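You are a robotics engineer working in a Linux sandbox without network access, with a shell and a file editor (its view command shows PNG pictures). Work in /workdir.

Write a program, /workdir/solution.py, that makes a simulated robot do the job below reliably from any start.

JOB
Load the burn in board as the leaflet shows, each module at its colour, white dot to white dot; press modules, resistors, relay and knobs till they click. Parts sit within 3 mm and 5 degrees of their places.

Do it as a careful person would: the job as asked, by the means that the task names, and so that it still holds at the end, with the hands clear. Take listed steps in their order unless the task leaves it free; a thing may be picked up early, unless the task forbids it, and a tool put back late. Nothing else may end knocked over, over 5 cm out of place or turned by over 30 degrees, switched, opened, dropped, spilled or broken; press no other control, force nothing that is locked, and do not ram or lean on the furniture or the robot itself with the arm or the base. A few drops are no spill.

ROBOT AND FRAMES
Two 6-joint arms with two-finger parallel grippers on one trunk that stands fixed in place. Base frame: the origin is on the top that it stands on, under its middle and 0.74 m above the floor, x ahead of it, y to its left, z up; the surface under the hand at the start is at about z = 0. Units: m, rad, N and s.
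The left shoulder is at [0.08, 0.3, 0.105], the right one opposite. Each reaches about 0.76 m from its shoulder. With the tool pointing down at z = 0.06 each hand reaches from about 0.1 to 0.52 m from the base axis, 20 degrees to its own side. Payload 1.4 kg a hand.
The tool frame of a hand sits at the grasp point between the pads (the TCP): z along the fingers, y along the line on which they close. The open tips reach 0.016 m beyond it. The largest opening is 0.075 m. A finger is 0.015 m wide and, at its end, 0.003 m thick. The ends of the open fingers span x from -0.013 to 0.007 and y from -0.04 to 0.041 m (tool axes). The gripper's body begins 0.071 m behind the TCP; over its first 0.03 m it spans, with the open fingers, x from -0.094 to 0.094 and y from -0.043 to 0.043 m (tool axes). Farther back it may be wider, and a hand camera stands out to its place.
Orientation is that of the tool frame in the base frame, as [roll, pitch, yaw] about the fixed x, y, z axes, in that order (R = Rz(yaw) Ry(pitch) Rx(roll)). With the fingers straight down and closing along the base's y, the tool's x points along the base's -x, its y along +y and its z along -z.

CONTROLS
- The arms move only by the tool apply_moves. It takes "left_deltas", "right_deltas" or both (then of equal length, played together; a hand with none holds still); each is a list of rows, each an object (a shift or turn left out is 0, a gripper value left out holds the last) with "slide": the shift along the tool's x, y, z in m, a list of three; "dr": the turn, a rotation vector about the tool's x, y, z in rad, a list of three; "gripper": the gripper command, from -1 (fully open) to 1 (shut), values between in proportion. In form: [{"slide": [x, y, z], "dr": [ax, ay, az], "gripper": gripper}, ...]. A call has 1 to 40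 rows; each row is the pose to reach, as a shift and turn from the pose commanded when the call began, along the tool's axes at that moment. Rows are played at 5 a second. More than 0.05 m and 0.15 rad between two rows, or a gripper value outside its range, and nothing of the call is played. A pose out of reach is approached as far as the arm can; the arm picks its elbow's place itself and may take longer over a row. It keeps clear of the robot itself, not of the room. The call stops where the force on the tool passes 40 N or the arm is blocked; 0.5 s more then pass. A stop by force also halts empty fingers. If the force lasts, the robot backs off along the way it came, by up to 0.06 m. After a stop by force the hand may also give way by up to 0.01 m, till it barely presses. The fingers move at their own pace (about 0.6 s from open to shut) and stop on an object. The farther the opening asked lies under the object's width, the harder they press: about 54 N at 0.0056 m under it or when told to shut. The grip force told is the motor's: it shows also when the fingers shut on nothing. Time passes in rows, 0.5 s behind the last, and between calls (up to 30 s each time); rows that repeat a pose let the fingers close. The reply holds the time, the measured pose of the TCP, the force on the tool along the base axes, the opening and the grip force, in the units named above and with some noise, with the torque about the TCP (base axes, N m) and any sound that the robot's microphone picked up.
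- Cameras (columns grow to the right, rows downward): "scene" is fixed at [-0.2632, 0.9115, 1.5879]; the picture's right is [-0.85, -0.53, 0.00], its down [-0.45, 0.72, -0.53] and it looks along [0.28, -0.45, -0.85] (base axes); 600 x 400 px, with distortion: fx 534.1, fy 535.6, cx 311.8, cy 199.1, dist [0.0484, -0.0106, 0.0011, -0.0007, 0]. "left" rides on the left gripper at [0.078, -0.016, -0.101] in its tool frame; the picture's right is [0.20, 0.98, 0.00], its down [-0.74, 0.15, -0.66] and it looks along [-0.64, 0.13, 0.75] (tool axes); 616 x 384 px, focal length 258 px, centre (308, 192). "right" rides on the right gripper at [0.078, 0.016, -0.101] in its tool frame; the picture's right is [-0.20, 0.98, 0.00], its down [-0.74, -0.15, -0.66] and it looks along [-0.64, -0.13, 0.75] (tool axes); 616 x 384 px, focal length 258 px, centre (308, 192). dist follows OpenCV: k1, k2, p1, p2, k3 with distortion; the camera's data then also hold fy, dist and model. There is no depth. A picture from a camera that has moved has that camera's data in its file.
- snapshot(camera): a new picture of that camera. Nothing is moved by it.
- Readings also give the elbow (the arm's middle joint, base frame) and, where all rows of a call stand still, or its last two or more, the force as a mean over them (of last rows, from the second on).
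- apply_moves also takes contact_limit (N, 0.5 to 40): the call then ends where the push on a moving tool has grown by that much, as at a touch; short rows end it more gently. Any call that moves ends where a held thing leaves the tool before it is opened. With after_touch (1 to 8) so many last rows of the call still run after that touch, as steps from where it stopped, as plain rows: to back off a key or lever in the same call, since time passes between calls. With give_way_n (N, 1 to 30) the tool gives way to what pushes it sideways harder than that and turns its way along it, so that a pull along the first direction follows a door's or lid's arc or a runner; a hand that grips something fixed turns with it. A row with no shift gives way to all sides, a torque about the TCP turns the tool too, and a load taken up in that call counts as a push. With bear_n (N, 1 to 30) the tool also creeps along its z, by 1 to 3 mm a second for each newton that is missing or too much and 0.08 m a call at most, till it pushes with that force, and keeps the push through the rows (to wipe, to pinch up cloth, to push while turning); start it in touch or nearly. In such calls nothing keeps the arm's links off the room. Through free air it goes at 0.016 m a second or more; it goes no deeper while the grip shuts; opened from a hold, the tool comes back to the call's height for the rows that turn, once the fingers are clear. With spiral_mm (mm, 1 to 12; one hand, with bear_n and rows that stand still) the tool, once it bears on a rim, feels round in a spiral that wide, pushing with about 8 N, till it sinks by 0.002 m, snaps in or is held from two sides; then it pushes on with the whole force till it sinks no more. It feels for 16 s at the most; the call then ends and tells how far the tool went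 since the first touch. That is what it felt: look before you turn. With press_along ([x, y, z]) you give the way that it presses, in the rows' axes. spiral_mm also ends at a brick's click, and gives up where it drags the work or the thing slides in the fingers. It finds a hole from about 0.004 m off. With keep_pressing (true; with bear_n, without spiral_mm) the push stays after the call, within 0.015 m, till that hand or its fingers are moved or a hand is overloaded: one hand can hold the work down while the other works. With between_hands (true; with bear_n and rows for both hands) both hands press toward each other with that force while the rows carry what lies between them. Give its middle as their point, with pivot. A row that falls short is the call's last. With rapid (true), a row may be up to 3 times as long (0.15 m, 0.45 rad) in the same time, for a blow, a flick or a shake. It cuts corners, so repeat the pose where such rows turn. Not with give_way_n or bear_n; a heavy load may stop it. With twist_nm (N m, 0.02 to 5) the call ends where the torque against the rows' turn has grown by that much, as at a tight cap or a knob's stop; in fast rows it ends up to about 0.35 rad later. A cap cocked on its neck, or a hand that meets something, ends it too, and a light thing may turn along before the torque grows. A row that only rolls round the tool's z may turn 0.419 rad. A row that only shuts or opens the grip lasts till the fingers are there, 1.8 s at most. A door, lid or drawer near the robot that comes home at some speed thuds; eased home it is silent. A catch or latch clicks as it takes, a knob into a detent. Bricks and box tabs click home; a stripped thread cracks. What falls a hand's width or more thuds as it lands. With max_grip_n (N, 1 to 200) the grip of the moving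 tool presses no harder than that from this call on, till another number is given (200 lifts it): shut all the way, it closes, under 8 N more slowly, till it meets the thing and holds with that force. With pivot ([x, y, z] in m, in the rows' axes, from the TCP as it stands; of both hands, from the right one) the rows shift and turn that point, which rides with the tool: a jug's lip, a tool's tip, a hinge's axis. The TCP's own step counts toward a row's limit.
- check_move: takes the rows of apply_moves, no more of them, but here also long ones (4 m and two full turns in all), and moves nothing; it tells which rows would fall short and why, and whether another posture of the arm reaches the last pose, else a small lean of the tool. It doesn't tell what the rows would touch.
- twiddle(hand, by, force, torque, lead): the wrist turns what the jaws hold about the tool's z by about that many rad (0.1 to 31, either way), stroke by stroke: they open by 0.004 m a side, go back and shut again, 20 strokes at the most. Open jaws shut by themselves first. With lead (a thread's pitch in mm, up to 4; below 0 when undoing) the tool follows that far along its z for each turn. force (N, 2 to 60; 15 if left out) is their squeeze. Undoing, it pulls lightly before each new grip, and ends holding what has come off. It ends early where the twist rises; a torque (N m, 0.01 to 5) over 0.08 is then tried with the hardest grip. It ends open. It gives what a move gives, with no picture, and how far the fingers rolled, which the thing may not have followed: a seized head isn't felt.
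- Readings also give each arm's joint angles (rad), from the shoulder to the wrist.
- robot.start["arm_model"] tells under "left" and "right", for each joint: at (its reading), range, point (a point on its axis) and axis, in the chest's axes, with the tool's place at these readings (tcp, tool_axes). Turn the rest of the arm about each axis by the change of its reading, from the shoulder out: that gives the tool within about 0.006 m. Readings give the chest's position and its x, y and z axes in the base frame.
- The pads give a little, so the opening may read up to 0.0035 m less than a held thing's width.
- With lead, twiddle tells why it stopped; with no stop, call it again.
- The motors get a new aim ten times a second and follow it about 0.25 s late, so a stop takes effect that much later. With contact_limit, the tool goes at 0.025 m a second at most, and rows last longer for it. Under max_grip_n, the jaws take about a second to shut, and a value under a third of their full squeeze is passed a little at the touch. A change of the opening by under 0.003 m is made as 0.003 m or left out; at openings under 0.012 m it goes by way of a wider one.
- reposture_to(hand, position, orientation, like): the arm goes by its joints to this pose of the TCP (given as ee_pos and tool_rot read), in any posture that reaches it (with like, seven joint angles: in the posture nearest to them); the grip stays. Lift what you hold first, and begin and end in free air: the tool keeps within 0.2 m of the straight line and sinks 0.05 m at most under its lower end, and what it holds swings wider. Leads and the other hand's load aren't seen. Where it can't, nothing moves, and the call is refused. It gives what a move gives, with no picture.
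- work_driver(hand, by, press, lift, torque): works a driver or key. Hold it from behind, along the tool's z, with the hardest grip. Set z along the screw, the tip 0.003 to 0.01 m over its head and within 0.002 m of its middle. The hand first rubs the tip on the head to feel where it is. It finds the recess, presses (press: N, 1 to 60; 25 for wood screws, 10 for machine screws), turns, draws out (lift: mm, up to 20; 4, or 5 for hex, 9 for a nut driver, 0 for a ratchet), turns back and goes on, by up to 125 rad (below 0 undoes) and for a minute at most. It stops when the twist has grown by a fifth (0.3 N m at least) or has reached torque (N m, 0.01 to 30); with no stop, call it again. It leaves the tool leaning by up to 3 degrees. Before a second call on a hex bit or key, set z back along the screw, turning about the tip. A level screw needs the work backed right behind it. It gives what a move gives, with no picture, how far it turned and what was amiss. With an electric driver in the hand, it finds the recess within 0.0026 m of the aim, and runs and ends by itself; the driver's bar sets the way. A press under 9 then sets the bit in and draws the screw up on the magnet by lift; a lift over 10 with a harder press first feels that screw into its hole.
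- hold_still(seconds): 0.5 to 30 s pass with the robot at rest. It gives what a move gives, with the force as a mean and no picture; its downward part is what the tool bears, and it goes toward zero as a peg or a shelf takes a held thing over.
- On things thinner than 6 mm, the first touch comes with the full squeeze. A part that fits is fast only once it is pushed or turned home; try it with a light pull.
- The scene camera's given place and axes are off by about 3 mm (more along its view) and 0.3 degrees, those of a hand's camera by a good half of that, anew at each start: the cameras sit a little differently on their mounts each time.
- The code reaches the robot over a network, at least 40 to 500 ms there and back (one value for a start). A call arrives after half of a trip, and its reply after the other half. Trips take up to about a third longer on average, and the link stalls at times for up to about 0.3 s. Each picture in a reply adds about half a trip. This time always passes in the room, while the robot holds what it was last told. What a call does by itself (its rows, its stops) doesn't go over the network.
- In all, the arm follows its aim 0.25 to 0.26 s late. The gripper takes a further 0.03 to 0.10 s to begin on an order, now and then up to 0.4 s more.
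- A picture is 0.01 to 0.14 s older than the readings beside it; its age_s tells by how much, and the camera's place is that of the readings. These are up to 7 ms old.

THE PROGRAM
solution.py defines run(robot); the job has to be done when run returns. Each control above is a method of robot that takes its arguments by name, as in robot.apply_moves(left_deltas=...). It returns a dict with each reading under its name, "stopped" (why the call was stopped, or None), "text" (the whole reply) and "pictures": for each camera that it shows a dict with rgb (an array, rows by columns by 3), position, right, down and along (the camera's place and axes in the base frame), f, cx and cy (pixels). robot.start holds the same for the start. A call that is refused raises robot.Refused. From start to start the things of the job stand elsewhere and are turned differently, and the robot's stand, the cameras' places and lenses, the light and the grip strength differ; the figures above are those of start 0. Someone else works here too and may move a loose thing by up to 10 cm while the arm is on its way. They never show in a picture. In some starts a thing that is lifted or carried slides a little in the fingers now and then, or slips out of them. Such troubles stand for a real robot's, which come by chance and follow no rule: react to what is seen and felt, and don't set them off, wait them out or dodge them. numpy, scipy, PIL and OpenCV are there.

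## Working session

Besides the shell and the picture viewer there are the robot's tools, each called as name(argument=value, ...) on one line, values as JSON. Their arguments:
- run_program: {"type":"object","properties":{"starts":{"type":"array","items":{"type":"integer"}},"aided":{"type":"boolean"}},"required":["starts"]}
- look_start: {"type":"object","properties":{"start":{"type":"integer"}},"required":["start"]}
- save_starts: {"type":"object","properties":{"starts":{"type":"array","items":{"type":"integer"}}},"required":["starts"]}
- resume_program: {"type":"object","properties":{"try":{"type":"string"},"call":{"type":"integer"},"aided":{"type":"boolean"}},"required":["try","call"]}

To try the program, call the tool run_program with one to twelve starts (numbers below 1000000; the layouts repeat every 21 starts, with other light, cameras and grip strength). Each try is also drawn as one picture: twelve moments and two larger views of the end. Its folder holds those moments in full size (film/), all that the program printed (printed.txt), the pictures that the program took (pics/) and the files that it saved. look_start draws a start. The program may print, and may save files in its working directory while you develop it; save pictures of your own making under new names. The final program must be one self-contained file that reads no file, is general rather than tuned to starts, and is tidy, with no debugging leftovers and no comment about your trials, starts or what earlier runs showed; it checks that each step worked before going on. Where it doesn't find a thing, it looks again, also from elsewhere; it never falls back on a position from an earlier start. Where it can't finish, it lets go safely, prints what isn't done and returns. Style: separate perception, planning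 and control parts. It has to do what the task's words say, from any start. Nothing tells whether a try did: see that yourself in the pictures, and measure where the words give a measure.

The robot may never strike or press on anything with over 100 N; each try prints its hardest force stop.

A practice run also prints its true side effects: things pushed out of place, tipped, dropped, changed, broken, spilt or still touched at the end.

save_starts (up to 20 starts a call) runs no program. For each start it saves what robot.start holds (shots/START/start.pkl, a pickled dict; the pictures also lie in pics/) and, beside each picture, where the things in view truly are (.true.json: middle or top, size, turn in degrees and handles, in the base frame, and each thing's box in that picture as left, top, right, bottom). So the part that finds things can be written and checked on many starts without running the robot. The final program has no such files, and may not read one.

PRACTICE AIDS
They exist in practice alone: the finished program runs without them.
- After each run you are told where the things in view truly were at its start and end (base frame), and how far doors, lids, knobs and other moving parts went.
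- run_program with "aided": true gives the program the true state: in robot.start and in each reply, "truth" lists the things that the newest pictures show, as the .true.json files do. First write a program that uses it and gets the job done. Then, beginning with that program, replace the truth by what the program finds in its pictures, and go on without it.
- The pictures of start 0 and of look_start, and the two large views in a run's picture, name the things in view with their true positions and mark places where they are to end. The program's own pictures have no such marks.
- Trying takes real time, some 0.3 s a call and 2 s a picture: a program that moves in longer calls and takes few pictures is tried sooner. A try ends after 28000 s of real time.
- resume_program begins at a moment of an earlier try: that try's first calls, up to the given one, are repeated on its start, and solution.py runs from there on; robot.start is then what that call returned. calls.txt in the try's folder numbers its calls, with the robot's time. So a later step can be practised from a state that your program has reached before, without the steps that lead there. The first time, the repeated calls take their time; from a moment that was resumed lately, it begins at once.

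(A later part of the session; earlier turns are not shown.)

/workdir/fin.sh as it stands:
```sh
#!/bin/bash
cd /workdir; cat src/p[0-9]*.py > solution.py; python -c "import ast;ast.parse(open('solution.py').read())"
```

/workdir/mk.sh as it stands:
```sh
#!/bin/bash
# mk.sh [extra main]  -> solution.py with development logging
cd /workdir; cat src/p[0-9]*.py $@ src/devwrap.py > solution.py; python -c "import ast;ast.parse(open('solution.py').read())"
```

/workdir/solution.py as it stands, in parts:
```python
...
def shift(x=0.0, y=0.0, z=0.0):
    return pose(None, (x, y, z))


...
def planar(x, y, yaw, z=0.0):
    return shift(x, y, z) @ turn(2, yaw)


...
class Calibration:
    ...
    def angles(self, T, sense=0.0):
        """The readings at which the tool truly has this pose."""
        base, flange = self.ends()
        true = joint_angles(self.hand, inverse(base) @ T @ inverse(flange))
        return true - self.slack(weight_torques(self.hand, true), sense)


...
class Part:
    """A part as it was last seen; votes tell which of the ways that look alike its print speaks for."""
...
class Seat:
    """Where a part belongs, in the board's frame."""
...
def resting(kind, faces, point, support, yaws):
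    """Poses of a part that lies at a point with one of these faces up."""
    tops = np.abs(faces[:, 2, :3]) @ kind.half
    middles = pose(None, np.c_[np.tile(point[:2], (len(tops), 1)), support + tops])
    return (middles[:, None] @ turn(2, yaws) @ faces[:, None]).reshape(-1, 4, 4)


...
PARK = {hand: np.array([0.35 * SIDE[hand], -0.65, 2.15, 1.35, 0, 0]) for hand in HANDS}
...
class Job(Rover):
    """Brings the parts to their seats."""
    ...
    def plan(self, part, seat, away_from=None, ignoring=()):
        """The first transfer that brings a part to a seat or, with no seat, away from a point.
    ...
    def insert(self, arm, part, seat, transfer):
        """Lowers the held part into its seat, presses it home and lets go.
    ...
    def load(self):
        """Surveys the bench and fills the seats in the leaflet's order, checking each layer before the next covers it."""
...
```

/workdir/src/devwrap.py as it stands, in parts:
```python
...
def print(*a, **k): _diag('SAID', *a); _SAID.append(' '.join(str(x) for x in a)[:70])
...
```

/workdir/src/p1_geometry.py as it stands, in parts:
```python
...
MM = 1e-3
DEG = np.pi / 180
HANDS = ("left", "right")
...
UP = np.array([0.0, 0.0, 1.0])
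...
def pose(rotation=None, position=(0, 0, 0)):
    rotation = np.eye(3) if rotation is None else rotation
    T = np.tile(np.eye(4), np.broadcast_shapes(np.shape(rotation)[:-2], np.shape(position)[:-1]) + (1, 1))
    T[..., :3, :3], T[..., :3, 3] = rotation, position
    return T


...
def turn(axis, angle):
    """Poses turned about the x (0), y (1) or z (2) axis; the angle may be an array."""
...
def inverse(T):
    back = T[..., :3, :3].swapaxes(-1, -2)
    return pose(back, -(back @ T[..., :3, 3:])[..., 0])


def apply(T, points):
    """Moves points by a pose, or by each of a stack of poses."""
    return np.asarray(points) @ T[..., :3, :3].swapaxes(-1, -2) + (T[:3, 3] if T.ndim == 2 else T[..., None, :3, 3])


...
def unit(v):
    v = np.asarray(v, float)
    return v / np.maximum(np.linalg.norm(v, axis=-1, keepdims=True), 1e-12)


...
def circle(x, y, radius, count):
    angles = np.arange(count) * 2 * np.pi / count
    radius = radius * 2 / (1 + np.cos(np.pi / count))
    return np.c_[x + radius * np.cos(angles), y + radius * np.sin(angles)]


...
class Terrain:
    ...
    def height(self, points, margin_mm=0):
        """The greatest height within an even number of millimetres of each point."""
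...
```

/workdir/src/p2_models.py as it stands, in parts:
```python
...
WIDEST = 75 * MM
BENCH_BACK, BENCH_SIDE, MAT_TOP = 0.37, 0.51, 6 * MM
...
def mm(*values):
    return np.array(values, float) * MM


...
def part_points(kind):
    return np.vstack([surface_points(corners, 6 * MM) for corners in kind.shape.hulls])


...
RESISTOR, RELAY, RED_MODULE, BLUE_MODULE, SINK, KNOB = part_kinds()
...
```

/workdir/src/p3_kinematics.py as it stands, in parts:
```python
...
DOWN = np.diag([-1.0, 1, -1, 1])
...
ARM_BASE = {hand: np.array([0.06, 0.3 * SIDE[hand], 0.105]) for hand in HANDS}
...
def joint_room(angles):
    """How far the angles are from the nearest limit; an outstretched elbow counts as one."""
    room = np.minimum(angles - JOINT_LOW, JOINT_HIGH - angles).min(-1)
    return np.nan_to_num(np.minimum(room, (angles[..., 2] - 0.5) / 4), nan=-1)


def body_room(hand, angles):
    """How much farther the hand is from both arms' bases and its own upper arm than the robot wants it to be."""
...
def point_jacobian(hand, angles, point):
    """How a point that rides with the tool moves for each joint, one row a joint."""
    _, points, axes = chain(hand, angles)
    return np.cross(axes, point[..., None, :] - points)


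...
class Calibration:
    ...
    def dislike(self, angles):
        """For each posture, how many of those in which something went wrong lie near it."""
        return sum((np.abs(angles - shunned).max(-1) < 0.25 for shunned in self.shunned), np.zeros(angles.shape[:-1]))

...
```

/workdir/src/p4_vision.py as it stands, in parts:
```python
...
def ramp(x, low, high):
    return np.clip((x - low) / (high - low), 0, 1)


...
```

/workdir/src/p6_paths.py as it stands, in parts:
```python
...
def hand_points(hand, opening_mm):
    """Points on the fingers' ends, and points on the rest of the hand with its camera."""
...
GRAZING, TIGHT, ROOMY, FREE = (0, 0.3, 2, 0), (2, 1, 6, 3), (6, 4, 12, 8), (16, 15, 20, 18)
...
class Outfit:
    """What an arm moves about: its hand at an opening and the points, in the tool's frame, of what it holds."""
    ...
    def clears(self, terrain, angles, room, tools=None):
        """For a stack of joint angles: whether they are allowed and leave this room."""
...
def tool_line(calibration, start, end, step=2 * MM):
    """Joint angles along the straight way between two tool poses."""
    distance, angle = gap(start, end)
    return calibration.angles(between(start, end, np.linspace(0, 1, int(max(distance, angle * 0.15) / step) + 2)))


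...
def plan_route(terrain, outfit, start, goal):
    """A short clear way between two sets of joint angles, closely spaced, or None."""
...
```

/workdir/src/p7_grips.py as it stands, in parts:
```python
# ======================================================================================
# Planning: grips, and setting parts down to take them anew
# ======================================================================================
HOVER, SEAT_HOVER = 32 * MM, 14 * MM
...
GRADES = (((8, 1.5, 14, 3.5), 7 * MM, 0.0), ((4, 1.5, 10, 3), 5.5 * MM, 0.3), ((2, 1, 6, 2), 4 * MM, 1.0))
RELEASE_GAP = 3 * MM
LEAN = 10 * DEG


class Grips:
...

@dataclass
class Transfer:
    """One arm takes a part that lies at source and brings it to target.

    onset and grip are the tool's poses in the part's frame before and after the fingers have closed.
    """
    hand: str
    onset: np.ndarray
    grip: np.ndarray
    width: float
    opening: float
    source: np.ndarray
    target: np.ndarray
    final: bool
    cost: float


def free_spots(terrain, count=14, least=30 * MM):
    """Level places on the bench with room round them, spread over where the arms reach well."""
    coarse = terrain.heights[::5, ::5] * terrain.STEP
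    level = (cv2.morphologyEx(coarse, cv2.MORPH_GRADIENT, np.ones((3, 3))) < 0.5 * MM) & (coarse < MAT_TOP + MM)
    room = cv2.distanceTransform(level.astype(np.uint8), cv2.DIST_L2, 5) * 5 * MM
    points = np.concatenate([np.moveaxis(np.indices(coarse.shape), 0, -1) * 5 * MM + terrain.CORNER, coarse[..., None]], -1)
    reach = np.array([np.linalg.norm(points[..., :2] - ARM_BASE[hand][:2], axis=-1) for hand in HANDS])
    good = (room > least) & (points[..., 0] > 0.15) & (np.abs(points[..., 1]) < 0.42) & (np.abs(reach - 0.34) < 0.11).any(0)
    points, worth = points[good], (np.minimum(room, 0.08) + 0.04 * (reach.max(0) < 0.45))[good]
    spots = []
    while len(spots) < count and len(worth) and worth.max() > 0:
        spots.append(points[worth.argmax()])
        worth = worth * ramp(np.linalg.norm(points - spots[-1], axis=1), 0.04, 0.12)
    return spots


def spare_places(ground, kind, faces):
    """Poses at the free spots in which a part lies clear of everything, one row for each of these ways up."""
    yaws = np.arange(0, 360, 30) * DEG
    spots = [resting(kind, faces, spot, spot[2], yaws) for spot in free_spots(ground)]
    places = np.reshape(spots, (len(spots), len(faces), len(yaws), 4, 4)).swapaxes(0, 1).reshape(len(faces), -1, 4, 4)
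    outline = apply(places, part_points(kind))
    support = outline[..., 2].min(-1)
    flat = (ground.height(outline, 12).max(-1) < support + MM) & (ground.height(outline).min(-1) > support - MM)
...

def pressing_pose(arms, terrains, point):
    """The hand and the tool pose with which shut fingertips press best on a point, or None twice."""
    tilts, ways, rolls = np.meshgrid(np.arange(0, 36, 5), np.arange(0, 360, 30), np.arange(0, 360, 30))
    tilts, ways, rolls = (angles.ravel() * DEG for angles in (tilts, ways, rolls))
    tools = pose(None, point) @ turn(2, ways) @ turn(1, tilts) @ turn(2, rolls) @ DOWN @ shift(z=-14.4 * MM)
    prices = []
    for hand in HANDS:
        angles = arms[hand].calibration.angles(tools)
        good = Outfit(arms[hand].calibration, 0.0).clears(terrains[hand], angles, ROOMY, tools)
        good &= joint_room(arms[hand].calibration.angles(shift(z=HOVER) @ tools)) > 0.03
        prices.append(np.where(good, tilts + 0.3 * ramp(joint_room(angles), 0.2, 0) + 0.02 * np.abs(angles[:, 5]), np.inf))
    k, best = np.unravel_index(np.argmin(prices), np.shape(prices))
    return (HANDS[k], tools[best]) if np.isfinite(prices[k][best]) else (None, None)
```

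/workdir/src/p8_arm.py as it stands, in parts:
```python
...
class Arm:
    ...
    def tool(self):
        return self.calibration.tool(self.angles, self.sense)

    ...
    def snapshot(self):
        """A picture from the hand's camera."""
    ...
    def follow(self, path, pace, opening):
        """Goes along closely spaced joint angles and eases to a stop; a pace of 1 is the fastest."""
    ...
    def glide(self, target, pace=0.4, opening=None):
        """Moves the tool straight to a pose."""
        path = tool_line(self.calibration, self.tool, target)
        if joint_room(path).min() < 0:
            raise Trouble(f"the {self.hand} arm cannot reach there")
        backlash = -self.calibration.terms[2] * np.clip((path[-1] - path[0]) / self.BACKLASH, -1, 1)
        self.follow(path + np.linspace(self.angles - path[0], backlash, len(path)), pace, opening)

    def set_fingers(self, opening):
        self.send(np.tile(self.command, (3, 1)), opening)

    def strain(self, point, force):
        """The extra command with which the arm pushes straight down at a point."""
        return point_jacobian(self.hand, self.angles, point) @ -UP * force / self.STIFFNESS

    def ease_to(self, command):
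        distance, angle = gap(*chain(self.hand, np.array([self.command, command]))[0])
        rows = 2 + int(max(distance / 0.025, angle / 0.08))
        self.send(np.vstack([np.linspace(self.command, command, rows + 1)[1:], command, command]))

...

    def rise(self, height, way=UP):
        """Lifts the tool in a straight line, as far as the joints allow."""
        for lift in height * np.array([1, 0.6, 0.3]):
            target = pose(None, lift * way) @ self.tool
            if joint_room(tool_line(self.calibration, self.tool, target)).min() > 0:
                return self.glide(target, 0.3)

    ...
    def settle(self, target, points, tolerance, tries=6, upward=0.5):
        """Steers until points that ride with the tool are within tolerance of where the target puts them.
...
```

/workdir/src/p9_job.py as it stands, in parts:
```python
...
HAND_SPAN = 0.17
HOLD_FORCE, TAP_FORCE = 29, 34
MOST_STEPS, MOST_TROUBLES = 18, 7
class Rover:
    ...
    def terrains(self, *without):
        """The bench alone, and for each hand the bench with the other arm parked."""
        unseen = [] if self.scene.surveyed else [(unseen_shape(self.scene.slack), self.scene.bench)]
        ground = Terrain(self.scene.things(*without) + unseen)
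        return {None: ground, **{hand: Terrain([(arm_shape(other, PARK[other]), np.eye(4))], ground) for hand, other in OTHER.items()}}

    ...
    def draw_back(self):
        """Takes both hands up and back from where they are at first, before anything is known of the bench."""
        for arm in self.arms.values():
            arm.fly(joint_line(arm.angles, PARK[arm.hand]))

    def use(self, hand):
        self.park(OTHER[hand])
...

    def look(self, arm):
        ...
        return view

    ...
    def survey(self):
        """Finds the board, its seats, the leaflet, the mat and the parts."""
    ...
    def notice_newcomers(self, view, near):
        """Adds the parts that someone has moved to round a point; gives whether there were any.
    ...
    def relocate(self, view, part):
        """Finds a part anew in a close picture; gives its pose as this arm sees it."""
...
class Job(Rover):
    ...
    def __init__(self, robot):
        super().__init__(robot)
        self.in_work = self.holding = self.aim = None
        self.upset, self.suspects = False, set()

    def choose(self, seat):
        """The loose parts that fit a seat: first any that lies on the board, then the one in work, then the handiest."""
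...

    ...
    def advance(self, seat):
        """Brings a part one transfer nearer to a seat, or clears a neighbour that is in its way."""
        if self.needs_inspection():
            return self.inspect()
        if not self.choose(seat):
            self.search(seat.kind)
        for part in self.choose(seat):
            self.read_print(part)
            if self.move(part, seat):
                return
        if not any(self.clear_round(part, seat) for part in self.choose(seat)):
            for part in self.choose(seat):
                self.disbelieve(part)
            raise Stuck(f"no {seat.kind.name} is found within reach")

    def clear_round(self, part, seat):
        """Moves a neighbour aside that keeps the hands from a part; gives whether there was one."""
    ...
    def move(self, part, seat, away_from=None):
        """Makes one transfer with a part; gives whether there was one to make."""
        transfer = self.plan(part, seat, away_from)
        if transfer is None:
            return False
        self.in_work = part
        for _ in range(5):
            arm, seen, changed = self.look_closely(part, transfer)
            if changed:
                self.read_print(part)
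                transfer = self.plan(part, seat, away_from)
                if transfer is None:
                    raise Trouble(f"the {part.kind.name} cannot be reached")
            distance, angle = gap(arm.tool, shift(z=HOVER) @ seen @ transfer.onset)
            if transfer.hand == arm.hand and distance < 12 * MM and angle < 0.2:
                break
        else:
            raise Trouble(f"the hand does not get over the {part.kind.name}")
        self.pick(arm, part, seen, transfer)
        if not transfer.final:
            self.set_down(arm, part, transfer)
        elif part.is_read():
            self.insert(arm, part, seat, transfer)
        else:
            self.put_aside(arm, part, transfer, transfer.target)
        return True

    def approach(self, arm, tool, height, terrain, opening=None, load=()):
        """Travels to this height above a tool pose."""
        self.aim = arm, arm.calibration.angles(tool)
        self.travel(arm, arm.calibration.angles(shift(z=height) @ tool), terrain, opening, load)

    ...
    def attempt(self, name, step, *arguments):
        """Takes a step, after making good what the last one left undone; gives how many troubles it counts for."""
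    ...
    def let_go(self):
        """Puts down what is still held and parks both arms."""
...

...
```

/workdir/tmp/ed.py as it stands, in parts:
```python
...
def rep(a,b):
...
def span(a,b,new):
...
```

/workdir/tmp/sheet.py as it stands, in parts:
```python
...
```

```bash
cd /workdir && cat > tmp/near.py <<'EOF'
import sys,pickle,time,types
sys.path.insert(0,'/workdir')
import importlib.util
spec=importlib.util.spec_from_file_location('S','/workdir/solution.py');S=importlib.util.module_from_spec(spec);sys.modules['S']=S;spec.loader.exec_module(S)
import numpy as np
np.set_printoptions(precision=3,suppress=True,linewidth=200)
class R: 
    start=pickle.load(open('/workdir/shots/0/start.pkl','rb'))
    class Refused(Exception): pass
def job():
    j=S.Job(R());sc=j.scene
    sc.board=S.planar(0.346,-0.03,-np.pi/2,S.BOARD_TOP);sc.bench=S.shift(0.346,-0.03);sc.slack=0.;sc.surveyed=True
    sc.mat=S.planar(0.38,0.196,0);sc.leaflet=None
    for h,a in j.arms.items(): a.angles=S.PARK[h].copy()
    return j
def seat(kind):
    return S.Seat('x',kind,S.shift(0.024,S.RESISTOR_ROW,S.SOCKET_FLOOR+kind.half[2]))
if __name__=='__main__':
    j=job()
    K=S.RESISTOR
    print(K.half,K.lies.shape)
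    for (x,y,yaw) in [(0.141,0.31,-171),(0.155,0.316,-96),(0.176,0.382,-170),(0.141,0.31,-90),(0.16,0.31,-171),(0.18,0.31,-171)]:
        for f in range(len(K.lies)):
            T=S.resting(K,K.lies[[f]],np.array([x,y,0]),0,np.array([yaw*S.DEG]))[0]
            if abs(T[2,3]-.006)>.001: continue
            p=S.Part(K,T,2.0,np.zeros(len(K.same_look)));j.scene.parts=[p]
            t0=time.time();t=j.plan(p,seat(K))
            print(x,y,yaw,f,None if t is None else (t.hand,round(float(t.cost),2),t.final,(T@t.onset)[:3,2],j.arms[t.hand].calibration.angles(T@t.onset)),round(time.time()-t0,1))
            break
EOF
python tmp/near.py; python tmp/sheet.py 032_start101 186 212 0.6
```

```text
[0.014 0.006 0.014] (2, 4, 4)
0.141 0.31 -171 1 None 2.1
0.155 0.316 -96 1 ('left', 6.49, False, array([-0.044, -0.42 , -0.906]), array([ 0.885, -0.107,  2.541,  1.075, -0.235,  0.537])) 2.0
0.176 0.382 -170 1 ('left', 4.24, False, array([-0.087,  0.492, -0.866]), array([-0.309, -0.221,  2.667,  0.952,  0.461, -1.026])) 1.6
0.141 0.31 -90 1 ('left', 8.1, False, array([-0.235, -0.441, -0.866]), array([ 0.717,  0.037,  2.472,  1.125, -0.18 ,  0.32 ])) 2.5
0.16 0.31 -171 1 ('left', 6.82, False, array([-0.256,  0.466, -0.847]), array([-0.654,  0.045,  2.466,  1.15 ,  0.216, -0.758])) 1.0
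0.18 0.31 -171 1 ('left', 4.18, False, array([-0.078,  0.494, -0.866]), array([-0.694, -0.012,  2.507,  1.052,  0.338, -0.65 ])) 0.7
```

View /workdir/tmp/a.png

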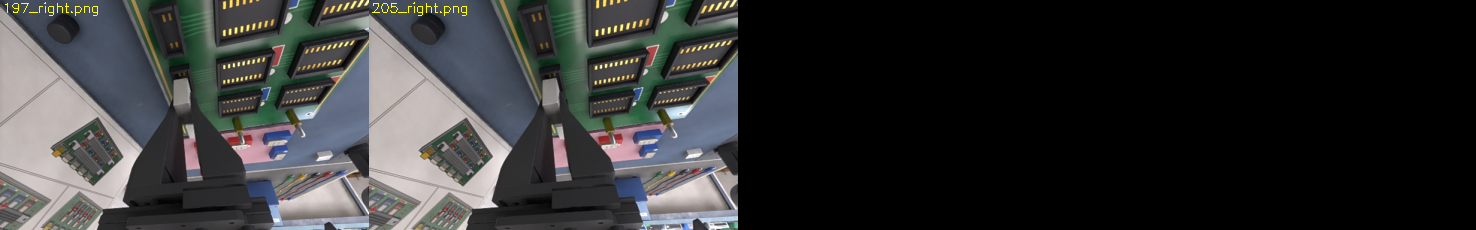

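```bash
cd /workdir && cat > tmp/near2.py <<'EOF'
from near import *
from S import *
j=job();terr=j.terrains()
tilts, ways, rolls = np.meshgrid(np.arange(0, 61, 10), np.arange(0, 360, 30), np.arange(0, 360, 30))
tilts, ways, rolls = (a.ravel() * DEG for a in (tilts, ways, rolls))
cal=j.arms['left'].calibration
for z in (0.012,0.004):
  print('z',z)
  for x in (0.06,0.09,0.12,0.135,0.15,0.17):
    row=[]
    for y in (0.18,0.21,0.24,0.27,0.30,0.33,0.36,0.39,0.42):
        tools = pose(None, (x,y,z)) @ turn(2, ways) @ turn(1, tilts) @ turn(2, rolls) @ DOWN @ shift(z=-14.4 * MM)
        a=cal.angles(tools);up=cal.angles(shift(z=HOVER)@tools)
        good=Outfit(cal,0.).clears(terr['left'],a,GRAZING,tools)&(joint_room(a)>.035)&(joint_room(up)>.015)
        b=np.where(good,np.minimum(body_room('left',a),body_room('left',up)),-1)
        row.append('%4d/%2d/%3d'%(b.max()*1000,tilts[b.argmax()]/DEG,good.sum()) if good.any() else '     -     ')
    print(x,' '.join(row))
EOF
cd tmp && python near2.py; cd ..; grep -h "truly, at the start" -r runs/*/printed.txt | head -1; ls runs | wc -l
```

```text
z 0.012
0.06   35/40/ 70    5/40/  7      -           -           -           -           -        -5/29/  1   10/40/ 32
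0.09   42/40/ 93   14/40/ 22   -9/50/  1      -           -           -        -7/40/  2    5/29/  8   16/29/ 57
0.12   53/40/191   31/40/ 81   13/40/ 24   -3/40/  6      -        -3/40/  8   13/40/ 19   23/59/ 38   30/10/108
0.135   61/40/242   42/40/117   24/40/ 47    9/40/ 20    4/40/ 16    9/40/ 21   24/40/ 36   34/59/ 90   37/29/151
0.15   69/40/300   52/40/189   36/40/ 86   23/40/ 53   19/40/ 41   23/40/ 51   36/40/ 79   44/40/136   49/29/173
0.17   78/29/353   65/40/272   51/40/178   40/40/129   38/40/115   40/40/126   51/40/172   58/40/206   64/29/180
z 0.004
0.06   35/40/ 61      -           -           -           -           -           -           -         7/29/ 30
0.09   42/40/ 83      -           -           -           -           -           -           -        16/29/ 53
0.12   53/40/181   33/50/ 78   14/40/ 23    0/59/  7      -         0/59/ 10   14/40/ 18   23/59/ 31   29/10/ 94
0.135   62/40/234   44/40/124   26/40/ 45   11/40/ 28    7/59/ 22   11/40/ 28   25/40/ 39   36/59/ 63   38/29/132
0.15   67/29/277   51/50/179   35/50/ 91   22/50/ 56   20/59/ 47   24/40/ 55   37/40/ 76   47/59/ 96   50/29/150
0.17   80/29/314   63/29/265   49/40/170   39/50/147   39/40/112   42/40/147   53/40/157   60/40/157   66/29/151
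121
```

```bash
cd /workdir && cat tmp/ed.py && grep -n "def ramp" -A4 src/*.py && grep -n "def part_points" -B1 -A5 src/*.py && grep -n "def laid_down" -A12 src/*.py && cat src/devwrap.py | head -60
```

```text
def sub(f,a,b,n=1):
    s=open(f).read();assert s.count(a)>=1,(f,a);open(f,'w').write(s.replace(a,b) if n==0 else s.replace(a,b,n))
def cut(f,a,b,new):
    s=open(f).read();i=s.index(a);j=s.index(b,i) if b else len(s);open(f,'w').write(s[:i]+new+s[j:])

import glob
def rep(a,b):
    fs=[f for f in sorted(glob.glob('/workdir/src/p[0-9]*.py')) if a in open(f).read()];assert len(fs)==1 and open(fs[0]).read().count(a)==1,(fs,a);sub(fs[0],a,b)
def span(a,b,new):
    fs=[f for f in sorted(glob.glob('/workdir/src/p[0-9]*.py')) if a in open(f).read()];assert len(fs)==1,(fs,a);cut(fs[0],a,b,new)
src/p4_vision.py:71:def ramp(x, low, high):
src/p4_vision.py-72-    return np.clip((x - low) / (high - low), 0, 1)
src/p4_vision.py-73-
src/p4_vision.py-74-
src/p4_vision.py-75-def visible_edges(view, shape, T, blockers=None):
src/p2_models.py-191-@lru_cache(maxsize=None)
src/p2_models.py:192:def part_points(kind):
src/p2_models.py-193-    return np.vstack([surface_points(corners, 6 * MM) for corners in kind.shape.hulls])
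src/p2_models.py-194-
src/p2_models.py-195-
src/p2_models.py-196-def stand_shape():
src/p2_models.py-197-    """The robot's own mast and bases."""
src/p5b_parts.py:460:def laid_down(scene, kind, T):
src/p5b_parts.py-461-    """The pose of a part that lies flat on what is under it, if T is nearly that; else T."""
src/p5b_parts.py-462-    flat = levelled(T)
src/p5b_parts.py-463-    flat[2, 3] = scene.support(T[:3, 3]) + np.abs(flat[2, :3]) @ kind.half
src/p5b_parts.py-464-    near = -9 * MM < T[2, 3] - flat[2, 3] < 4 * MM and gap(flat, T)[1] * kind.half.max() < 1.5 * MM
src/p5b_parts.py-465-    return flat if near and flat[2, 3] < BOARD_TOP + 5 * MM else T
src/p5b_parts.py-466-
src/p5b_parts.py-467-
src/p5b_parts.py-468-def fit_held(view, kind, held):
src/p5b_parts.py-469-    """Fits a part between the fingers; held is its likely pose in the tool's frame."""
src/p5b_parts.py-470-    fits = []
src/p5b_parts.py-471-    for slide in (1, 3):
src/p5b_parts.py-472-        pivot = apply(inverse(held), (0, 0, 10 * MM))


# ---- development logging (not part of the final program) ----
import pickle as _pickle, time as _time, traceback as _tb, builtins as _bi
_LOG = []; _OUT = []; _SAID = []
def _note(kind, **k): _LOG.append(dict(kind=kind, **k))
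def _diag(*a): _OUT.append('%d ' % _R.n + ' '.join(str(x) for x in a))
def print(*a, **k): _diag('SAID', *a); _SAID.append(' '.join(str(x) for x in a)[:70])
class _Robot:
    def __init__(s, r): s._r = r; s.start = r.start; s.Refused = r.Refused; s.n = 0; s.t = 0; s.pics = 0
    def __getattr__(s, name):
        f = getattr(s._r, name)
        def call(**k):
            s.n += 1
            try: r = f(**k)
            except s.Refused as e:
                _diag('   REFUSED', name, e); _note('refused', name=name, args=k, text=str(e)); raise
            c = {a: b for a, b in r.items() if a not in ('pictures',)}
            c['pictures'] = {a: dict(p, rgb=cv2.imencode('.png', p['rgb'])[1]) for a, p in (r.get('pictures') or {}).items()}
            if 'left_ee_pos' in r: s.last = r
            s.pics += len(c['pictures']); s.t = r.get('time_s', s.t)
            odd = {a: b for a, b in r.items() if not a.startswith(('left_', 'right_', 'chest', 'time', 'text', 'truth', 'pictures', 'taken', 'left joints allow', 'right joints allow', 'stops so far', 'stopped in')) and b}
            if odd and odd != {'heard': 'snap'}: _diag('   call', name, str(odd)[:260])
            _note('call', name=name, args=k, reply=c, n=s.n)
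            return r
        return call
_run = run
_snapshot = Arm.snapshot
def _snap(arm):
    v = _snapshot(arm); v.n = arm.robot.n
    _note('view', n=v.n, hand=v.hand, angles=v.angles, sense=v.sense, opening=v.opening, mount=v.mount, gain=arm.gain, by=_tb.extract_stack()[-3].name, terms=arm.calibration.terms.copy())
    return v
Arm.snapshot = _snap
_send = Arm.send
def _sendlog(arm, commands, *a, **k):
    before = dict(angles=arm.angles.copy(), command=arm.command.copy(), sense=arm.sense.copy())
    try: _send(arm, commands, *a, **k)
    finally: _note('send', n=arm.robot.n, hand=arm.hand, before=before, commands=np.array(commands), angles=arm.angles.copy(), force=_R.last[arm.hand + '_ft_force'], by=_tb.extract_stack()[-2].name, tool=arm.tool, opening=arm.opening)
Arm.send = _sendlog
_FITS = []
def _watch(name):
    f = globals()[name]
    def g(*a, **k):
        r = f(*a, **k)
        v = [x for x in a if isinstance(x, View)][0]
        kind = [x.name if isinstance(x, Kind) else x.kind.name for x in a if isinstance(x, (Kind, Part))]
        _note('fit', f=name, n=v.n, what=kind and kind[0], pose=r.pose, quality=r.quality, match=r.match, count=r.count, camera=v.camera)
        _FITS.append('%s%.2f%+.1f' % (name.split('_')[1][0], r.quality, r.match) if name != 'fit_loaded_board' else 'B%.2f/%d' % (r.quality, r.count))
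        return r
    globals()[name] = g
for _n in ('refit_loose', 'fit_held', 'fit_loaded_board', 'fit_seated'): _watch(_n)
def _state(job):
    s = job.scene
    return dict(board=s.board, leaflet=s.leaflet, mat=s.mat, bench=s.bench, parts=[(p.kind.name, p.pose, p.merit, p.seated) for p in s.parts], allvotes=[p.votes for p in s.parts],
                terms={h: a.calibration.terms.copy() for h, a in job.arms.items()}, angles={h: a.angles for h, a in job.arms.items()}, shunned={h: list(a.calibration.shunned) for h, a in job.arms.items()})
_plan = Job.plan
def _planlog(job, part, seat, *a):
    t = _plan(job, part, seat, *a)
    _note('plan', n=_R.n, seat=seat and seat.name, seatpose=seat and seat.pose, transfer=t and dict(vars(t)), votes=part.votes, part=job.scene.parts.index(part), **_state(job))
    if t is None: _diag('  no plan', part.kind.name, part.pose[:3, 3].round(3))
```

```bash
cd /workdir && PYTHONPATH=tmp python - <<'EOF'
from ed import *
span('def pressing_pose(arms, terrains, point):','    prices = []\n    for hand in HANDS:\n        angles = arms[hand].calibration.angles(tools)\n        good = Outfit(arms[hand].calibration, 0.0)','''def fingertip_poses(point, tilts):
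    """Tool poses that put the ends of the shut fingers on a point, and the tilt of each."""
    tilts, ways, rolls = (angles.ravel() * DEG for angles in np.meshgrid(tilts, np.arange(0, 360, 30), np.arange(0, 360, 30)))
    return pose(None, point) @ turn(2, ways) @ turn(1, tilts) @ turn(2, rolls) @ DOWN @ shift(z=-14.4 * MM), tilts


def pressing_pose(arms, terrains, point):
    """The hand and the tool pose with which shut fingertips press best on a point, or None twice."""
    tools, tilts = fingertip_poses(point, np.arange(0, 36, 5))
''')
open('src/p7_grips.py','a').write('''

@dataclass
class Stroke:
    """One arm, with its tool at this pose, bears on a point of a part's top and slides it along a way."""
    hand: str
    tool: np.ndarray
    point: np.ndarray
    way: np.ndarray


def base_distance(points):
    return np.min([np.linalg.norm((points - ARM_BASE[hand])[..., :2], axis=-1) for hand in HANDS], axis=0)


def handiness(ground, points):
    """How well a part at each point can be gripped: neither close to an arm's base, nor far from it, nor hemmed in."""
    around = points[:, None, :2] + np.vstack([circle(0, 0, radius, 16) for radius in mm(25, 40, 55)])
    reach = base_distance(points)
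    return ramp(reach, 0.05, 0.22) * ramp(reach, 0.72, 0.45) - (ground.height(around) > MAT_TOP + MM).mean(1)


def plan_stroke(arms, terrains, part):
    """The stroke that slides a part on the bench along a clear lane to the handiest place, or None."""
    ground, middle, extent = terrains[None], part.pose[:3, 3], np.abs(part.pose[2, :3]) @ part.kind.half
    if middle[2] - extent > MAT_TOP + 4 * MM:
        return None
    ways = np.c_[circle(0, 0, STROKE_LENGTH, 24), np.zeros(24)]
    lanes = apply(part.pose, 0.85 * part_points(part.kind)) + np.linspace(0 * ways, ways, 8, axis=1)[:, :, None]
    gains = handiness(ground, middle + ways) - handiness(ground, middle[None])
    gains[(ground.height(lanes) > max(middle[2] - extent, 0) + 2 * MM).any((1, 2))] = 0
    tools, tilts = fingertip_poses((0, 0, 0), np.arange(0, 51, 10))
    ends = apply(tools, hand_points("left", 0)[0])
    tools[:, :3, 3] -= ends[np.arange(len(ends)), ends[..., 2].argmin(1)]
    for way in ways[np.argsort(-gains)[:np.sum(gains > 0.15)]]:
        point = middle + extent * UP + unit(way) * 0.3 * np.sort(part.kind.half)[int(extent < part.kind.half.min() + MM)]
        course = pose(None, point + np.array([0 * UP, HOVER * UP, way / 2, way, way + HOVER * UP]))[:, None] @ tools
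        prices = []
        for hand in HANDS:
            calibration = arms[hand].calibration
            angles = calibration.angles(course.reshape(-1, 4, 4))
            good = Outfit(calibration, PEEP).clears(terrains[hand], angles, TIGHT) & (joint_room(angles) > 0.035)
            price = 0.4 * ramp(joint_room(angles), 0.2, 0.03) + 2 * ramp(body_room(hand, angles), 35 * MM, 0) + calibration.dislike(angles)
            prices.append(np.where(good, price, np.inf).reshape(len(course), -1).max(0) + tilts / 2)
        k, best = np.unravel_index(np.argmin(prices), np.shape(prices))
        if np.isfinite(prices[k][best]):
            return Stroke(HANDS[k], course[0, best], point, way)
    return None
''')
rep('''RELEASE_GAP = 3 * MM
LEAN = 10 * DEG
''','''RELEASE_GAP = 3 * MM
LEAN = 10 * DEG
STROKE_LENGTH, PEEP = 70 * MM, 30 * MM
''')
rep("# Planning: grips, and setting parts down to take them anew","# Planning: grips, setting parts down to take them anew, and sliding those that no grip reaches")
rep('''    def rise(self, height, way=UP):''','''    def wipe(self, point, way, force):
        """Moves the tool along a level way while it bears down on a point that rides with it."""
        path = tool_line(self.calibration, self.tool, pose(None, way) @ self.tool)
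        path += self.angles - path[0]
        push = force * (0.5 * unit(way) - UP)
        self.ease_to(self.command + self.strain(point, force))
        self.follow(path + point_jacobian(self.hand, path, np.linspace(point, point + way, len(path))) @ push / self.STIFFNESS, 0.12, None)

    def rise(self, height, way=UP):''')
rep('''        if not any(self.clear_round(part, seat) for part in self.choose(seat)):''','''        if not any(self.clear_round(part, seat) or self.slide(part) for part in self.choose(seat)):''')
rep('''        """Brings a part one transfer nearer to a seat, or clears a neighbour that is in its way."""''','''        """Brings a part one transfer nearer to a seat, or first makes it reachable."""''')
rep('''        self.in_work = part
        for _ in range(5):''','''        self.in_work = part
        if transfer.cost > 6 and base_distance(part.pose[:3, 3]) < 0.13 and self.strokes < 3 and self.slide(part):
            return True
        for _ in range(5):''')
rep('''        """Makes one transfer with a part; gives whether there was one to make."""''','''        """Makes one transfer with a part, or slides it away from an arm's base; gives whether there was one to make."""''')
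rep('''    def approach(self, arm, tool, height, terrain, opening=None, load=()):''','''    def slide(self, part):
        """Slides a part to a handier place with the fingertips on its top; gives whether there was a way to."""
        stroke = plan_stroke(self.arms, self.terrains(part), part)
        if stroke is None:
            return False
        arm, before = self.use(stroke.hand), part.pose[:3, 3].copy()
        self.in_work, self.strokes = part, self.strokes + 1
        self.approach(arm, stroke.tool, HOVER, self.terrains()[arm.hand], PEEP)
        view = self.look(arm)
        off = self.relocate(view, part)[:3, 3] - before
        if self.notice_newcomers(view, before) or np.linalg.norm(part.pose[:3, 3] - before) > 10 * MM:
            return True
        goal = pose(None, off) @ stroke.tool
        arm.glide(shift(z=5 * MM) @ goal, 0.2, 0.0)
        arm.settle(shift(z=5 * MM) @ goal, mm((0, 0, 14)), 1.5 * MM, 3)
        arm.glide(goal, 0.08)
        arm.wipe(stroke.point + off, stroke.way, SLIDE_FORCE)
        part.pose = shift(*(apply(arm.tool @ inverse(goal), stroke.point + off) - stroke.point - off)[:2]) @ part.pose
        arm.rise(HOVER)
        arm.set_fingers(PEEP)
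        self.relocate(self.look(arm), part)
        return True

    def approach(self, arm, tool, height, terrain, opening=None, load=()):''')
rep("HOLD_FORCE, TAP_FORCE = 29, 34","HOLD_FORCE, TAP_FORCE, SLIDE_FORCE = 29, 34, 3.5")
rep("self.upset, self.suspects = False, set()","self.upset, self.suspects, self.strokes = False, set(), 0")
EOF
./fin.sh; cat > tmp/near3.py <<'EOF'
from near import *
from S import *
j=job()
for K in (RESISTOR,KNOB,RED_MODULE,RELAY):
  print(K.name,K.half)
  for (x,y,yaw) in [(0.141,0.31,-171),(0.13,0.3,10),(0.155,0.316,-96),(0.1,0.38,20),(0.1,-0.22,20),(0.14,-0.29,0),(0.69,0.3,0),(0.235,-0.03,0)]:
    f=int(np.argmin(np.abs(K.lies[:,2,:3])@K.half))
    T=resting(K,K.lies[[f]],np.array([x,y,0]),0,np.array([yaw*DEG]))[0]
    p=Part(K,T,2.0,np.zeros(len(K.same_look)));j.scene.parts=[p]
    t0=time.time();s=plan_stroke(j.arms,j.terrains(p),p)
    if s is None: print(x,y,None,round(time.time()-t0,1));continue
    arm=j.arms[s.hand];a=arm.calibration.angles(s.tool);up=arm.calibration.angles(shift(z=HOVER)@s.tool)
    r=plan_route(j.terrains()[s.hand],Outfit(arm.calibration,WIDEST),arm.angles,up)
    print(x,y,s.hand,s.way,s.point,s.tool[:3,2],a,(body_room(s.hand,np.array([a,up]))*1000).round(),r is not None,round(time.time()-t0,1))
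EOF
cd tmp && python near3.py
```

```text
resistor [0.014 0.006 0.014]
0.141 0.31 left [0.07 0.   0.  ] [0.145 0.31  0.012] [-0.5    0.    -0.866] [0.153 0.072 2.371 1.214 0.076 0.391] [4. 6.] True 0.3
0.13 0.3 left [0.07 0.   0.  ] [0.134 0.3   0.012] [-0.643  0.    -0.766] [0.099 0.23  2.337 1.27  0.064 0.448] [12.  2.] True 0.2
0.155 0.316 left [0.068 0.018 0.   ] [0.159 0.317 0.012] [-0.557  0.321 -0.766] [-0.078  0.228  2.276  1.284  0.282  0.696] [30. 23.] True 0.2
0.1 0.38 None 0.0
0.1 -0.22 None 0.0
0.14 -0.29 right [0.07 0.   0.  ] [ 0.144 -0.29   0.012] [-0.557 -0.321 -0.766] [ 0.208  0.201  2.318  1.295 -0.202 -0.802] [16.  8.] True 0.2
0.69 0.3 left [-0.07  0.    0.  ] [0.686 0.3   0.012] [ 0.766 -0.    -0.643] [-0.078  0.782  1.469 -0.014  0.06  -1.521] [269. 266.] True 0.2
0.235 -0.03 left [-0.07  0.    0.  ] [ 0.231 -0.03   0.012] [ 0.  0. -1.] [-0.991  0.419  1.69   1.014 -0.     1.514] [91. 97.] True 0.4
knob [0.008 0.008 0.009]
0.141 0.31 left [0.07 0.   0.  ] [0.143 0.31  0.016] [-0.5    0.    -0.866] [0.154 0.055 2.37  1.232 0.077 0.39 ] [3. 4.] True 0.2
0.13 0.3 None 1.3
0.155 0.316 left [0.068 0.018 0.   ] [0.157 0.317 0.016] [-0.557  0.321 -0.766] [-0.081  0.212  2.277  1.3    0.28   0.699] [27. 20.] True 0.3
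0.1 0.38 None 0.0
0.1 -0.22 None 0.0
0.14 -0.29 right [0.07 0.   0.  ] [ 0.142 -0.29   0.016] [-0.5    0.    -0.866] [-0.056  0.046  2.381  1.235 -0.028 -0.475] [8. 1.] True 0.2
0.69 0.3 left [-0.07  0.    0.  ] [0.688 0.3   0.016] [ 0.766 -0.    -0.643] [-0.077  0.781  1.452  0.003  0.06  -1.521] [268. 266.] True 0.2
0.235 -0.03 left [-0.07  0.    0.  ] [ 0.233 -0.03   0.016] [ 0.  0. -1.] [-0.999  0.488  1.57   1.065 -0.     0.999] [122. 128.] True 0.4
red module [0.013 0.02  0.009]
0.141 0.31 left [0.07 0.   0.  ] [0.145 0.31  0.017] [-0.5    0.    -0.866] [0.153 0.058 2.362 1.237 0.077 0.391] [4. 5.] True 0.2
0.13 0.3 left [0.061 0.035 0.   ] [0.133 0.302 0.017] [-0.643  0.    -0.766] [0.108 0.213 2.333 1.291 0.07  0.441] [10.  1.] True 0.5
0.155 0.316 left [0.068 0.018 0.   ] [0.159 0.317 0.017] [-0.557  0.321 -0.766] [-0.078  0.214  2.269  1.305  0.282  0.697] [28. 22.] True 0.2
0.1 0.38 None 0.0
0.1 -0.22 None 0.0
0.14 -0.29 right [0.07 0.   0.  ] [ 0.144 -0.29   0.017] [-0.5    0.    -0.866] [-0.056  0.049  2.373  1.24  -0.028 -0.475] [9. 2.] True 0.2
0.69 0.3 left [-0.07  0.    0.  ] [0.686 0.3   0.017] [ 0.766 -0.    -0.643] [-0.077  0.774  1.46   0.002  0.06  -1.521] [268. 266.] True 0.2
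0.235 -0.03 left [-0.07  0.    0.  ] [ 0.231 -0.03   0.017] [ 0.  0. -1.] [-0.99   0.414  1.677  1.033 -0.     1.513] [92. 99.] True 0.4
relay [0.011 0.011 0.016]
0.141 0.31 left [0.07 0.   0.  ] [0.144 0.31  0.022] [-0.5    0.    -0.866] [0.153 0.043 2.354 1.26  0.077 0.39 ] [4. 4.] True 0.2
0.13 0.3 None 1.1
0.155 0.316 left [0.068 0.018 0.   ] [0.158 0.317 0.022] [-0.433  0.25  -0.866] [-0.029  0.016  2.338  1.253  0.241  0.61 ] [18. 14.] True 0.3
0.1 0.38 None 0.0
0.1 -0.22 None 0.0
0.14 -0.29 right [0.07 0.   0.  ] [ 0.143 -0.29   0.022] [-0.5    0.    -0.866] [-0.056  0.034  2.365  1.263 -0.028 -0.475] [7. 1.] True 0.2
0.69 0.3 left [-0.07  0.    0.  ] [0.687 0.3   0.022] [ 0.766 -0.    -0.643] [-0.077  0.768  1.45   0.018  0.06  -1.521] [268. 266.] True 0.2
0.235 -0.03 left [-0.07  0.    0.  ] [ 0.232 -0.03   0.022] [ 0.  0. -1.] [-1.001  0.481  1.557  1.085 -0.     1.001] [123. 129.] True 0.4
```

```bash
cd /workdir && PYTHONPATH=tmp python - <<'EOF'
from ed import *
rep('''def fingertip_poses(point, tilts):
    """Tool poses that put the ends of the shut fingers on a point, and the tilt of each."""
    tilts, ways, rolls = (angles.ravel() * DEG for angles in np.meshgrid(tilts, np.arange(0, 360, 30), np.arange(0, 360, 30)))
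''','''def fingertip_poses(point, tilts, step=30):
    """Tool poses, some degrees apart, that put the ends of the shut fingers on a point, and the tilt of each."""
    tilts, ways, rolls = (angles.ravel() * DEG for angles in np.meshgrid(tilts, np.arange(0, 360, step), np.arange(0, 360, step)))
''')
rep("fingertip_poses((0, 0, 0), np.arange(0, 51, 10))","fingertip_poses((0, 0, 0), np.arange(0, 50, 7), 15)")
EOF
./fin.sh; (cd tmp && python near3.py | head -18)
cat > src/x_slide.py <<'EOF'


def run(robot):
    global handiness
    job = Job(robot)
    job.draw_back(); job.survey()
    def truth():
        r = robot.snapshot(camera="scene")
        return [(t.get("name"), np.array(t.get("middle") or t.get("top"))) for t in r["truth"] if t.get("middle") or t.get("top")]
    def trial(part):
        p0 = part.pose[:3, 3].copy()
        job.attempt("slide", lambda: print("slide", part.kind.name, p0.round(3), job.slide(part)))
        print("  now", part.pose[:3, 3].round(3), part in job.scene.parts)
    parts = sorted(job.scene.parts, key=lambda p: base_distance(p.pose[:3, 3]))
    trial(parts[0])
    handiness = lambda ground, points: -5 * np.linalg.norm(points[:, :2] - (0.3, 0), axis=1) * -1
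    for kind in (KNOB, BLUE_MODULE, RED_MODULE, RELAY, RESISTOR):
        for part in [p for p in parts[1:] if p.kind is kind and p in job.scene.parts and plan_stroke(job.arms, job.terrains(p), p)][:1]:
            trial(part)
    job.let_go()
EOF
./mk.sh src/x_slide.py; sed -n 60,200p src/devwrap.py
```

```text
resistor [0.014 0.006 0.014]
0.141 0.31 left [0.07 0.   0.  ] [0.145 0.31  0.012] [-0.574  0.    -0.819] [0.145 0.171 2.328 1.247 0.083 0.405] [10. 10.] True 1.0
0.13 0.3 left [0.07 0.   0.  ] [0.134 0.3   0.012] [-0.377 -0.654 -0.656] [ 0.458  0.216  2.361  1.328 -0.434 -1.157] [10.  2.] True 0.7
0.155 0.316 left [0.068 0.018 0.   ] [0.159 0.317 0.012] [-0.554 -0.148 -0.819] [0.315 0.215 2.273 1.262 0.03  0.48 ] [29. 23.] True 0.8
0.1 0.38 None 0.0
0.1 -0.22 None 0.1
0.14 -0.29 right [0.07 0.   0.  ] [ 0.144 -0.29   0.012] [-0.554 -0.148 -0.819] [ 0.107  0.167  2.333  1.245 -0.089 -0.396] [8. 9.] True 0.9
0.69 0.3 left [-0.07  0.    0.  ] [0.686 0.3   0.012] [ 0.669 -0.    -0.743] [-0.075  0.817  1.322  0.237  0.05  -1.777] [262. 258.] True 0.7
0.235 -0.03 left [-0.07  0.    0.  ] [ 0.231 -0.03   0.012] [ 0.  0. -1.] [-0.994  0.455  1.637  1.031 -0.     1.255] [104. 109.] True 1.6
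knob [0.008 0.008 0.009]
0.141 0.31 left [0.07 0.   0.  ] [0.143 0.31  0.016] [-0.574  0.    -0.819] [0.146 0.154 2.329 1.263 0.084 0.404] [9. 8.] True 0.7
0.13 0.3 None 7.4
0.155 0.316 left [0.068 0.018 0.   ] [0.157 0.317 0.016] [-0.554  0.148 -0.819] [0.054 0.171 2.285 1.271 0.18  0.524] [22. 21.] True 0.9
0.1 0.38 None 0.0
0.1 -0.22 None 0.0
0.14 -0.29 right [0.07 0.   0.  ] [ 0.142 -0.29   0.016] [-0.554 -0.148 -0.819] [ 0.108  0.15   2.333  1.262 -0.089 -0.397] [7. 7.] True 0.7
0.69 0.3 left [-0.07  0.    0.  ] [0.688 0.3   0.016] [ 0.669 -0.    -0.743] [-0.074  0.819  1.303  0.255  0.05  -1.777] [261. 257.] True 0.7
0.235 -0.03 left [-0.07  0.    0.  ] [ 0.233 -0.03   0.016] [ 0.  0. -1.] [-0.999  0.488  1.57   1.065 -0.     0.999] [122. 128.] True 1.6
    if t is None: _diag('  no plan', part.kind.name, part.pose[:3, 3].round(3))
    return t
Job.plan = _planlog
def _tilt(T): return '%.0f' % (np.arccos(np.clip(-T[2, 2], -1, 1)) / DEG)
_STAT = dict(moves=0, tries=0, taps=0, searches=0)
def _wrap(cls, name, text):
    f = getattr(cls, name)
    def g(job, *a, **k):
        n = _R.n; r = None
        try:
            r = f(job, *a, **k); return r
        finally:
            s = text(job, r, n, *a)
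            if s: _diag(s, *_FITS[-8:]); _FITS.clear()
    setattr(cls, name, g)
def _count(k): _STAT[k] += 1; return ''
_wrap(Job, 'pick', lambda j, r, n, arm, part, seen, t: _count('moves') + ' pick %s %s at %.3f %.3f %.3f tilt %s>%s w%.0f cost %.1f final %d' % (part.kind.name, arm.hand, *seen[:3, 3], _tilt(t.source @ t.grip), _tilt(t.target @ t.grip), t.width / MM, t.cost, t.final))
_wrap(Job, 'set_down', lambda j, r, n, arm, part, t: '  down at %.3f %.3f' % tuple(t.target[:2, 3]))
_wrap(Job, 'line_up', lambda j, r, n, arm, part, held, in_board, foot: _count('tries') + '  lined up' + ('' if r is None else ' held moved %.1fmm %.1fdeg, board off %.1fmm' % (gap(held, r[0])[0] / MM, gap(held, r[0])[1] / DEG, gap(j.scene.board @ in_board, r[1] @ in_board)[0] / MM)))
_wrap(Arm, 'press', lambda a, r, n, *x: '  pressed %d steps' % (_R.n - n - 1))
_wrap(Job, 'confirm', lambda j, r, n, arm, part, seat, clicked: '%s: clicked %d home %d' % (seat.name, clicked, part.seated))
_wrap(Job, 'tap', lambda j, r, n, *a: _count('taps') + '  tap %s' % r)
_wrap(Rover, 'search', lambda j, r, n, kind, *a: _count('searches') + '  search %s -> %d' % (kind.name, j.count(kind)))
_wrap(Rover, 'survey', lambda j, r, n: _note('survey', n=_R.n, **_state(j)) or 'survey %d parts, least merit %.2f' % (len(j.scene.parts), min([p.merit for p in j.scene.parts] + [9])))
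def run(robot):
    global _R
    np.set_printoptions(precision=3, suppress=True, linewidth=200)
    _R = _Robot(robot); t = _time.process_time()
    try: _run(_R)
    except Exception: _bi.print(_tb.format_exc()[-600:]); raise
    finally:
        _bi.print('calls', _R.n, 'pics', _R.pics, 'sim %.0f' % _R.t, 'cpu %.0f' % (_time.process_time() - t), _STAT, 'said', len(_SAID), _SAID[:3], _SAID[3:][-1:])
        open('diag.txt', 'w').write('\n'.join(_OUT) + '\n')
        _pickle.dump(dict(start=robot.start, log=_LOG), open('log.pkl', 'wb'))
_wrap(Rover, 'notice_newcomers', lambda j, r, n, *a: r and '  NEWCOMER %s %s %.2f' % (j.scene.parts[-1].kind.name, j.scene.parts[-1].pose[:3, 3], j.scene.parts[-1].merit))
_is_missing = is_missing
def is_missing(scene, view, part, board, *a):
    r = _is_missing(scene, view, part, board, *a)
    if r: _diag('  MISSING', view.n, part.kind.name, part.pose[:3, 3].round(3), 'held' if a else 'inspection')
    return r
_wrap(Rover, 'inspect', lambda j, r, n: 'inspected in %d calls' % (_R.n - n))
```

run_program(starts=[104], aided=true)

```text
start 104: the program ran to its end; ended at 307 s after 115 calls; force stops 0; side effects: none; picture: runs/033_start104/film.png
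truly, at the start (base frame, m): heat sink middle [0.389, -0.196, 0.011], turned 165.0 degrees; heat sink middle [0.316, -0.353, 0.011], turned -19.0 degrees; red hybrid module middle [0.357, 0.335, 0.015], turned -86.0 degrees; blue hybrid module middle [0.309, 0.268, 0.015], turned 174.0 degrees; blue hybrid module middle [0.419, 0.34, 0.015], turned 94.0 degrees; red hybrid module middle [0.423, 0.282, 0.015], turned -86.0 degrees; blue hybrid module middle [0.467, 0.205, 0.009], turned -147.0 degrees; red hybrid module middle [0.51, 0.319, 0.015], turned -94.0 degrees; blue hybrid module middle [0.217, 0.421, 0.009], turned 127.0 degrees; red hybrid module middle [0.361, 0.277, 0.015], turned -86.0 degrees; load resistor middle [0.155, 0.316, 0.006], turned -96.0 degrees; load resistor middle [0.574, 0.398, 0.006], turned -55.0 degrees; load resistor middle [0.477, 0.107, 0.006], turned -50.0 degrees; load resistor middle [0.59, 0.328, 0.006], turned 166.0 degrees; push knob middle [0.206, 0.073, 0.009], turned 166.0 degrees; push knob middle [0.429, -0.268, 0.009], turned 24.0 degrees
truly, at the end (base frame, m): heat sink middle [0.389, -0.196, 0.011], turned 165.0 degrees; heat sink middle [0.316, -0.353, 0.011], turned -19.0 degrees; red hybrid module middle [0.359, 0.341, 0.015], turned -86.0 degrees; blue hybrid module middle [0.309, 0.268, 0.015], turned 174.0 degrees; blue hybrid module middle [0.419, 0.34, 0.015], turned 94.0 degrees; red hybrid module middle [0.423, 0.282, 0.015], turned -86.0 degrees; blue hybrid module middle [0.467, 0.205, 0.009], turned -147.0 degrees; red hybrid module middle [0.51, 0.319, 0.015], turned -94.0 degrees; blue hybrid module middle [0.211, 0.451, 0.009], turned 126.0 degrees; red hybrid module middle [0.361, 0.277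, 0.015], turned -86.0 degrees; load resistor middle [0.222, 0.332, 0.006], turned -101.0 degrees; load resistor middle [0.574, 0.398, 0.006], turned -55.0 degrees; load resistor middle [0.513, 0.166, 0.006], turned -48.0 degrees; load resistor middle [0.59, 0.328, 0.006], turned 166.0 degrees; push knob middle [0.206, 0.073, 0.009], turned 166.0 degrees; push knob middle [0.429, -0.268, 0.009], turned 24.0 degrees
calls 115 pics 34 sim 307 cpu 59 {'moves': 0, 'tries': 0, 'taps': 0, 'searches': 0} said 12 ['slide resistor [0.15  0.318 0.006] True', '  now [0.218 0.335 0.006] True', 'slide: the knob is not where it was'] ['  now [0.513 0.171 0.006] True']
```

```bash
cd /workdir && cat runs/033_start104/diag.txt && python tmp/sheet.py 033_start104 40 200 0.6
```

```text
49 survey 19 parts, least merit 1.35 l0.87+0.4 l0.84+0.6 l0.78+0.6 l0.70+0.6 l0.67+0.5 l0.12-0.3 l0.14-0.3 l0.30-0.8
60 SAID slide resistor [0.15  0.318 0.006] True
60 SAID   now [0.218 0.335 0.006] True
70 SAID slide: the knob is not where it was
70 SAID   now [ 0.351 -0.341  0.009] False
82 SAID slide: the blue module is not where it was
82 SAID   now [0.196 0.498 0.009] False
92 SAID slide: the red module is not where it was
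92 SAID   now [0.378 0.412 0.015] False
104 SAID slide relay [ 0.137 -0.137  0.011] True
104 SAID   now [ 0.082 -0.172  0.011] True
114 SAID slide resistor [0.477 0.111 0.006] True
114 SAID   now [0.513 0.171 0.006] True
```

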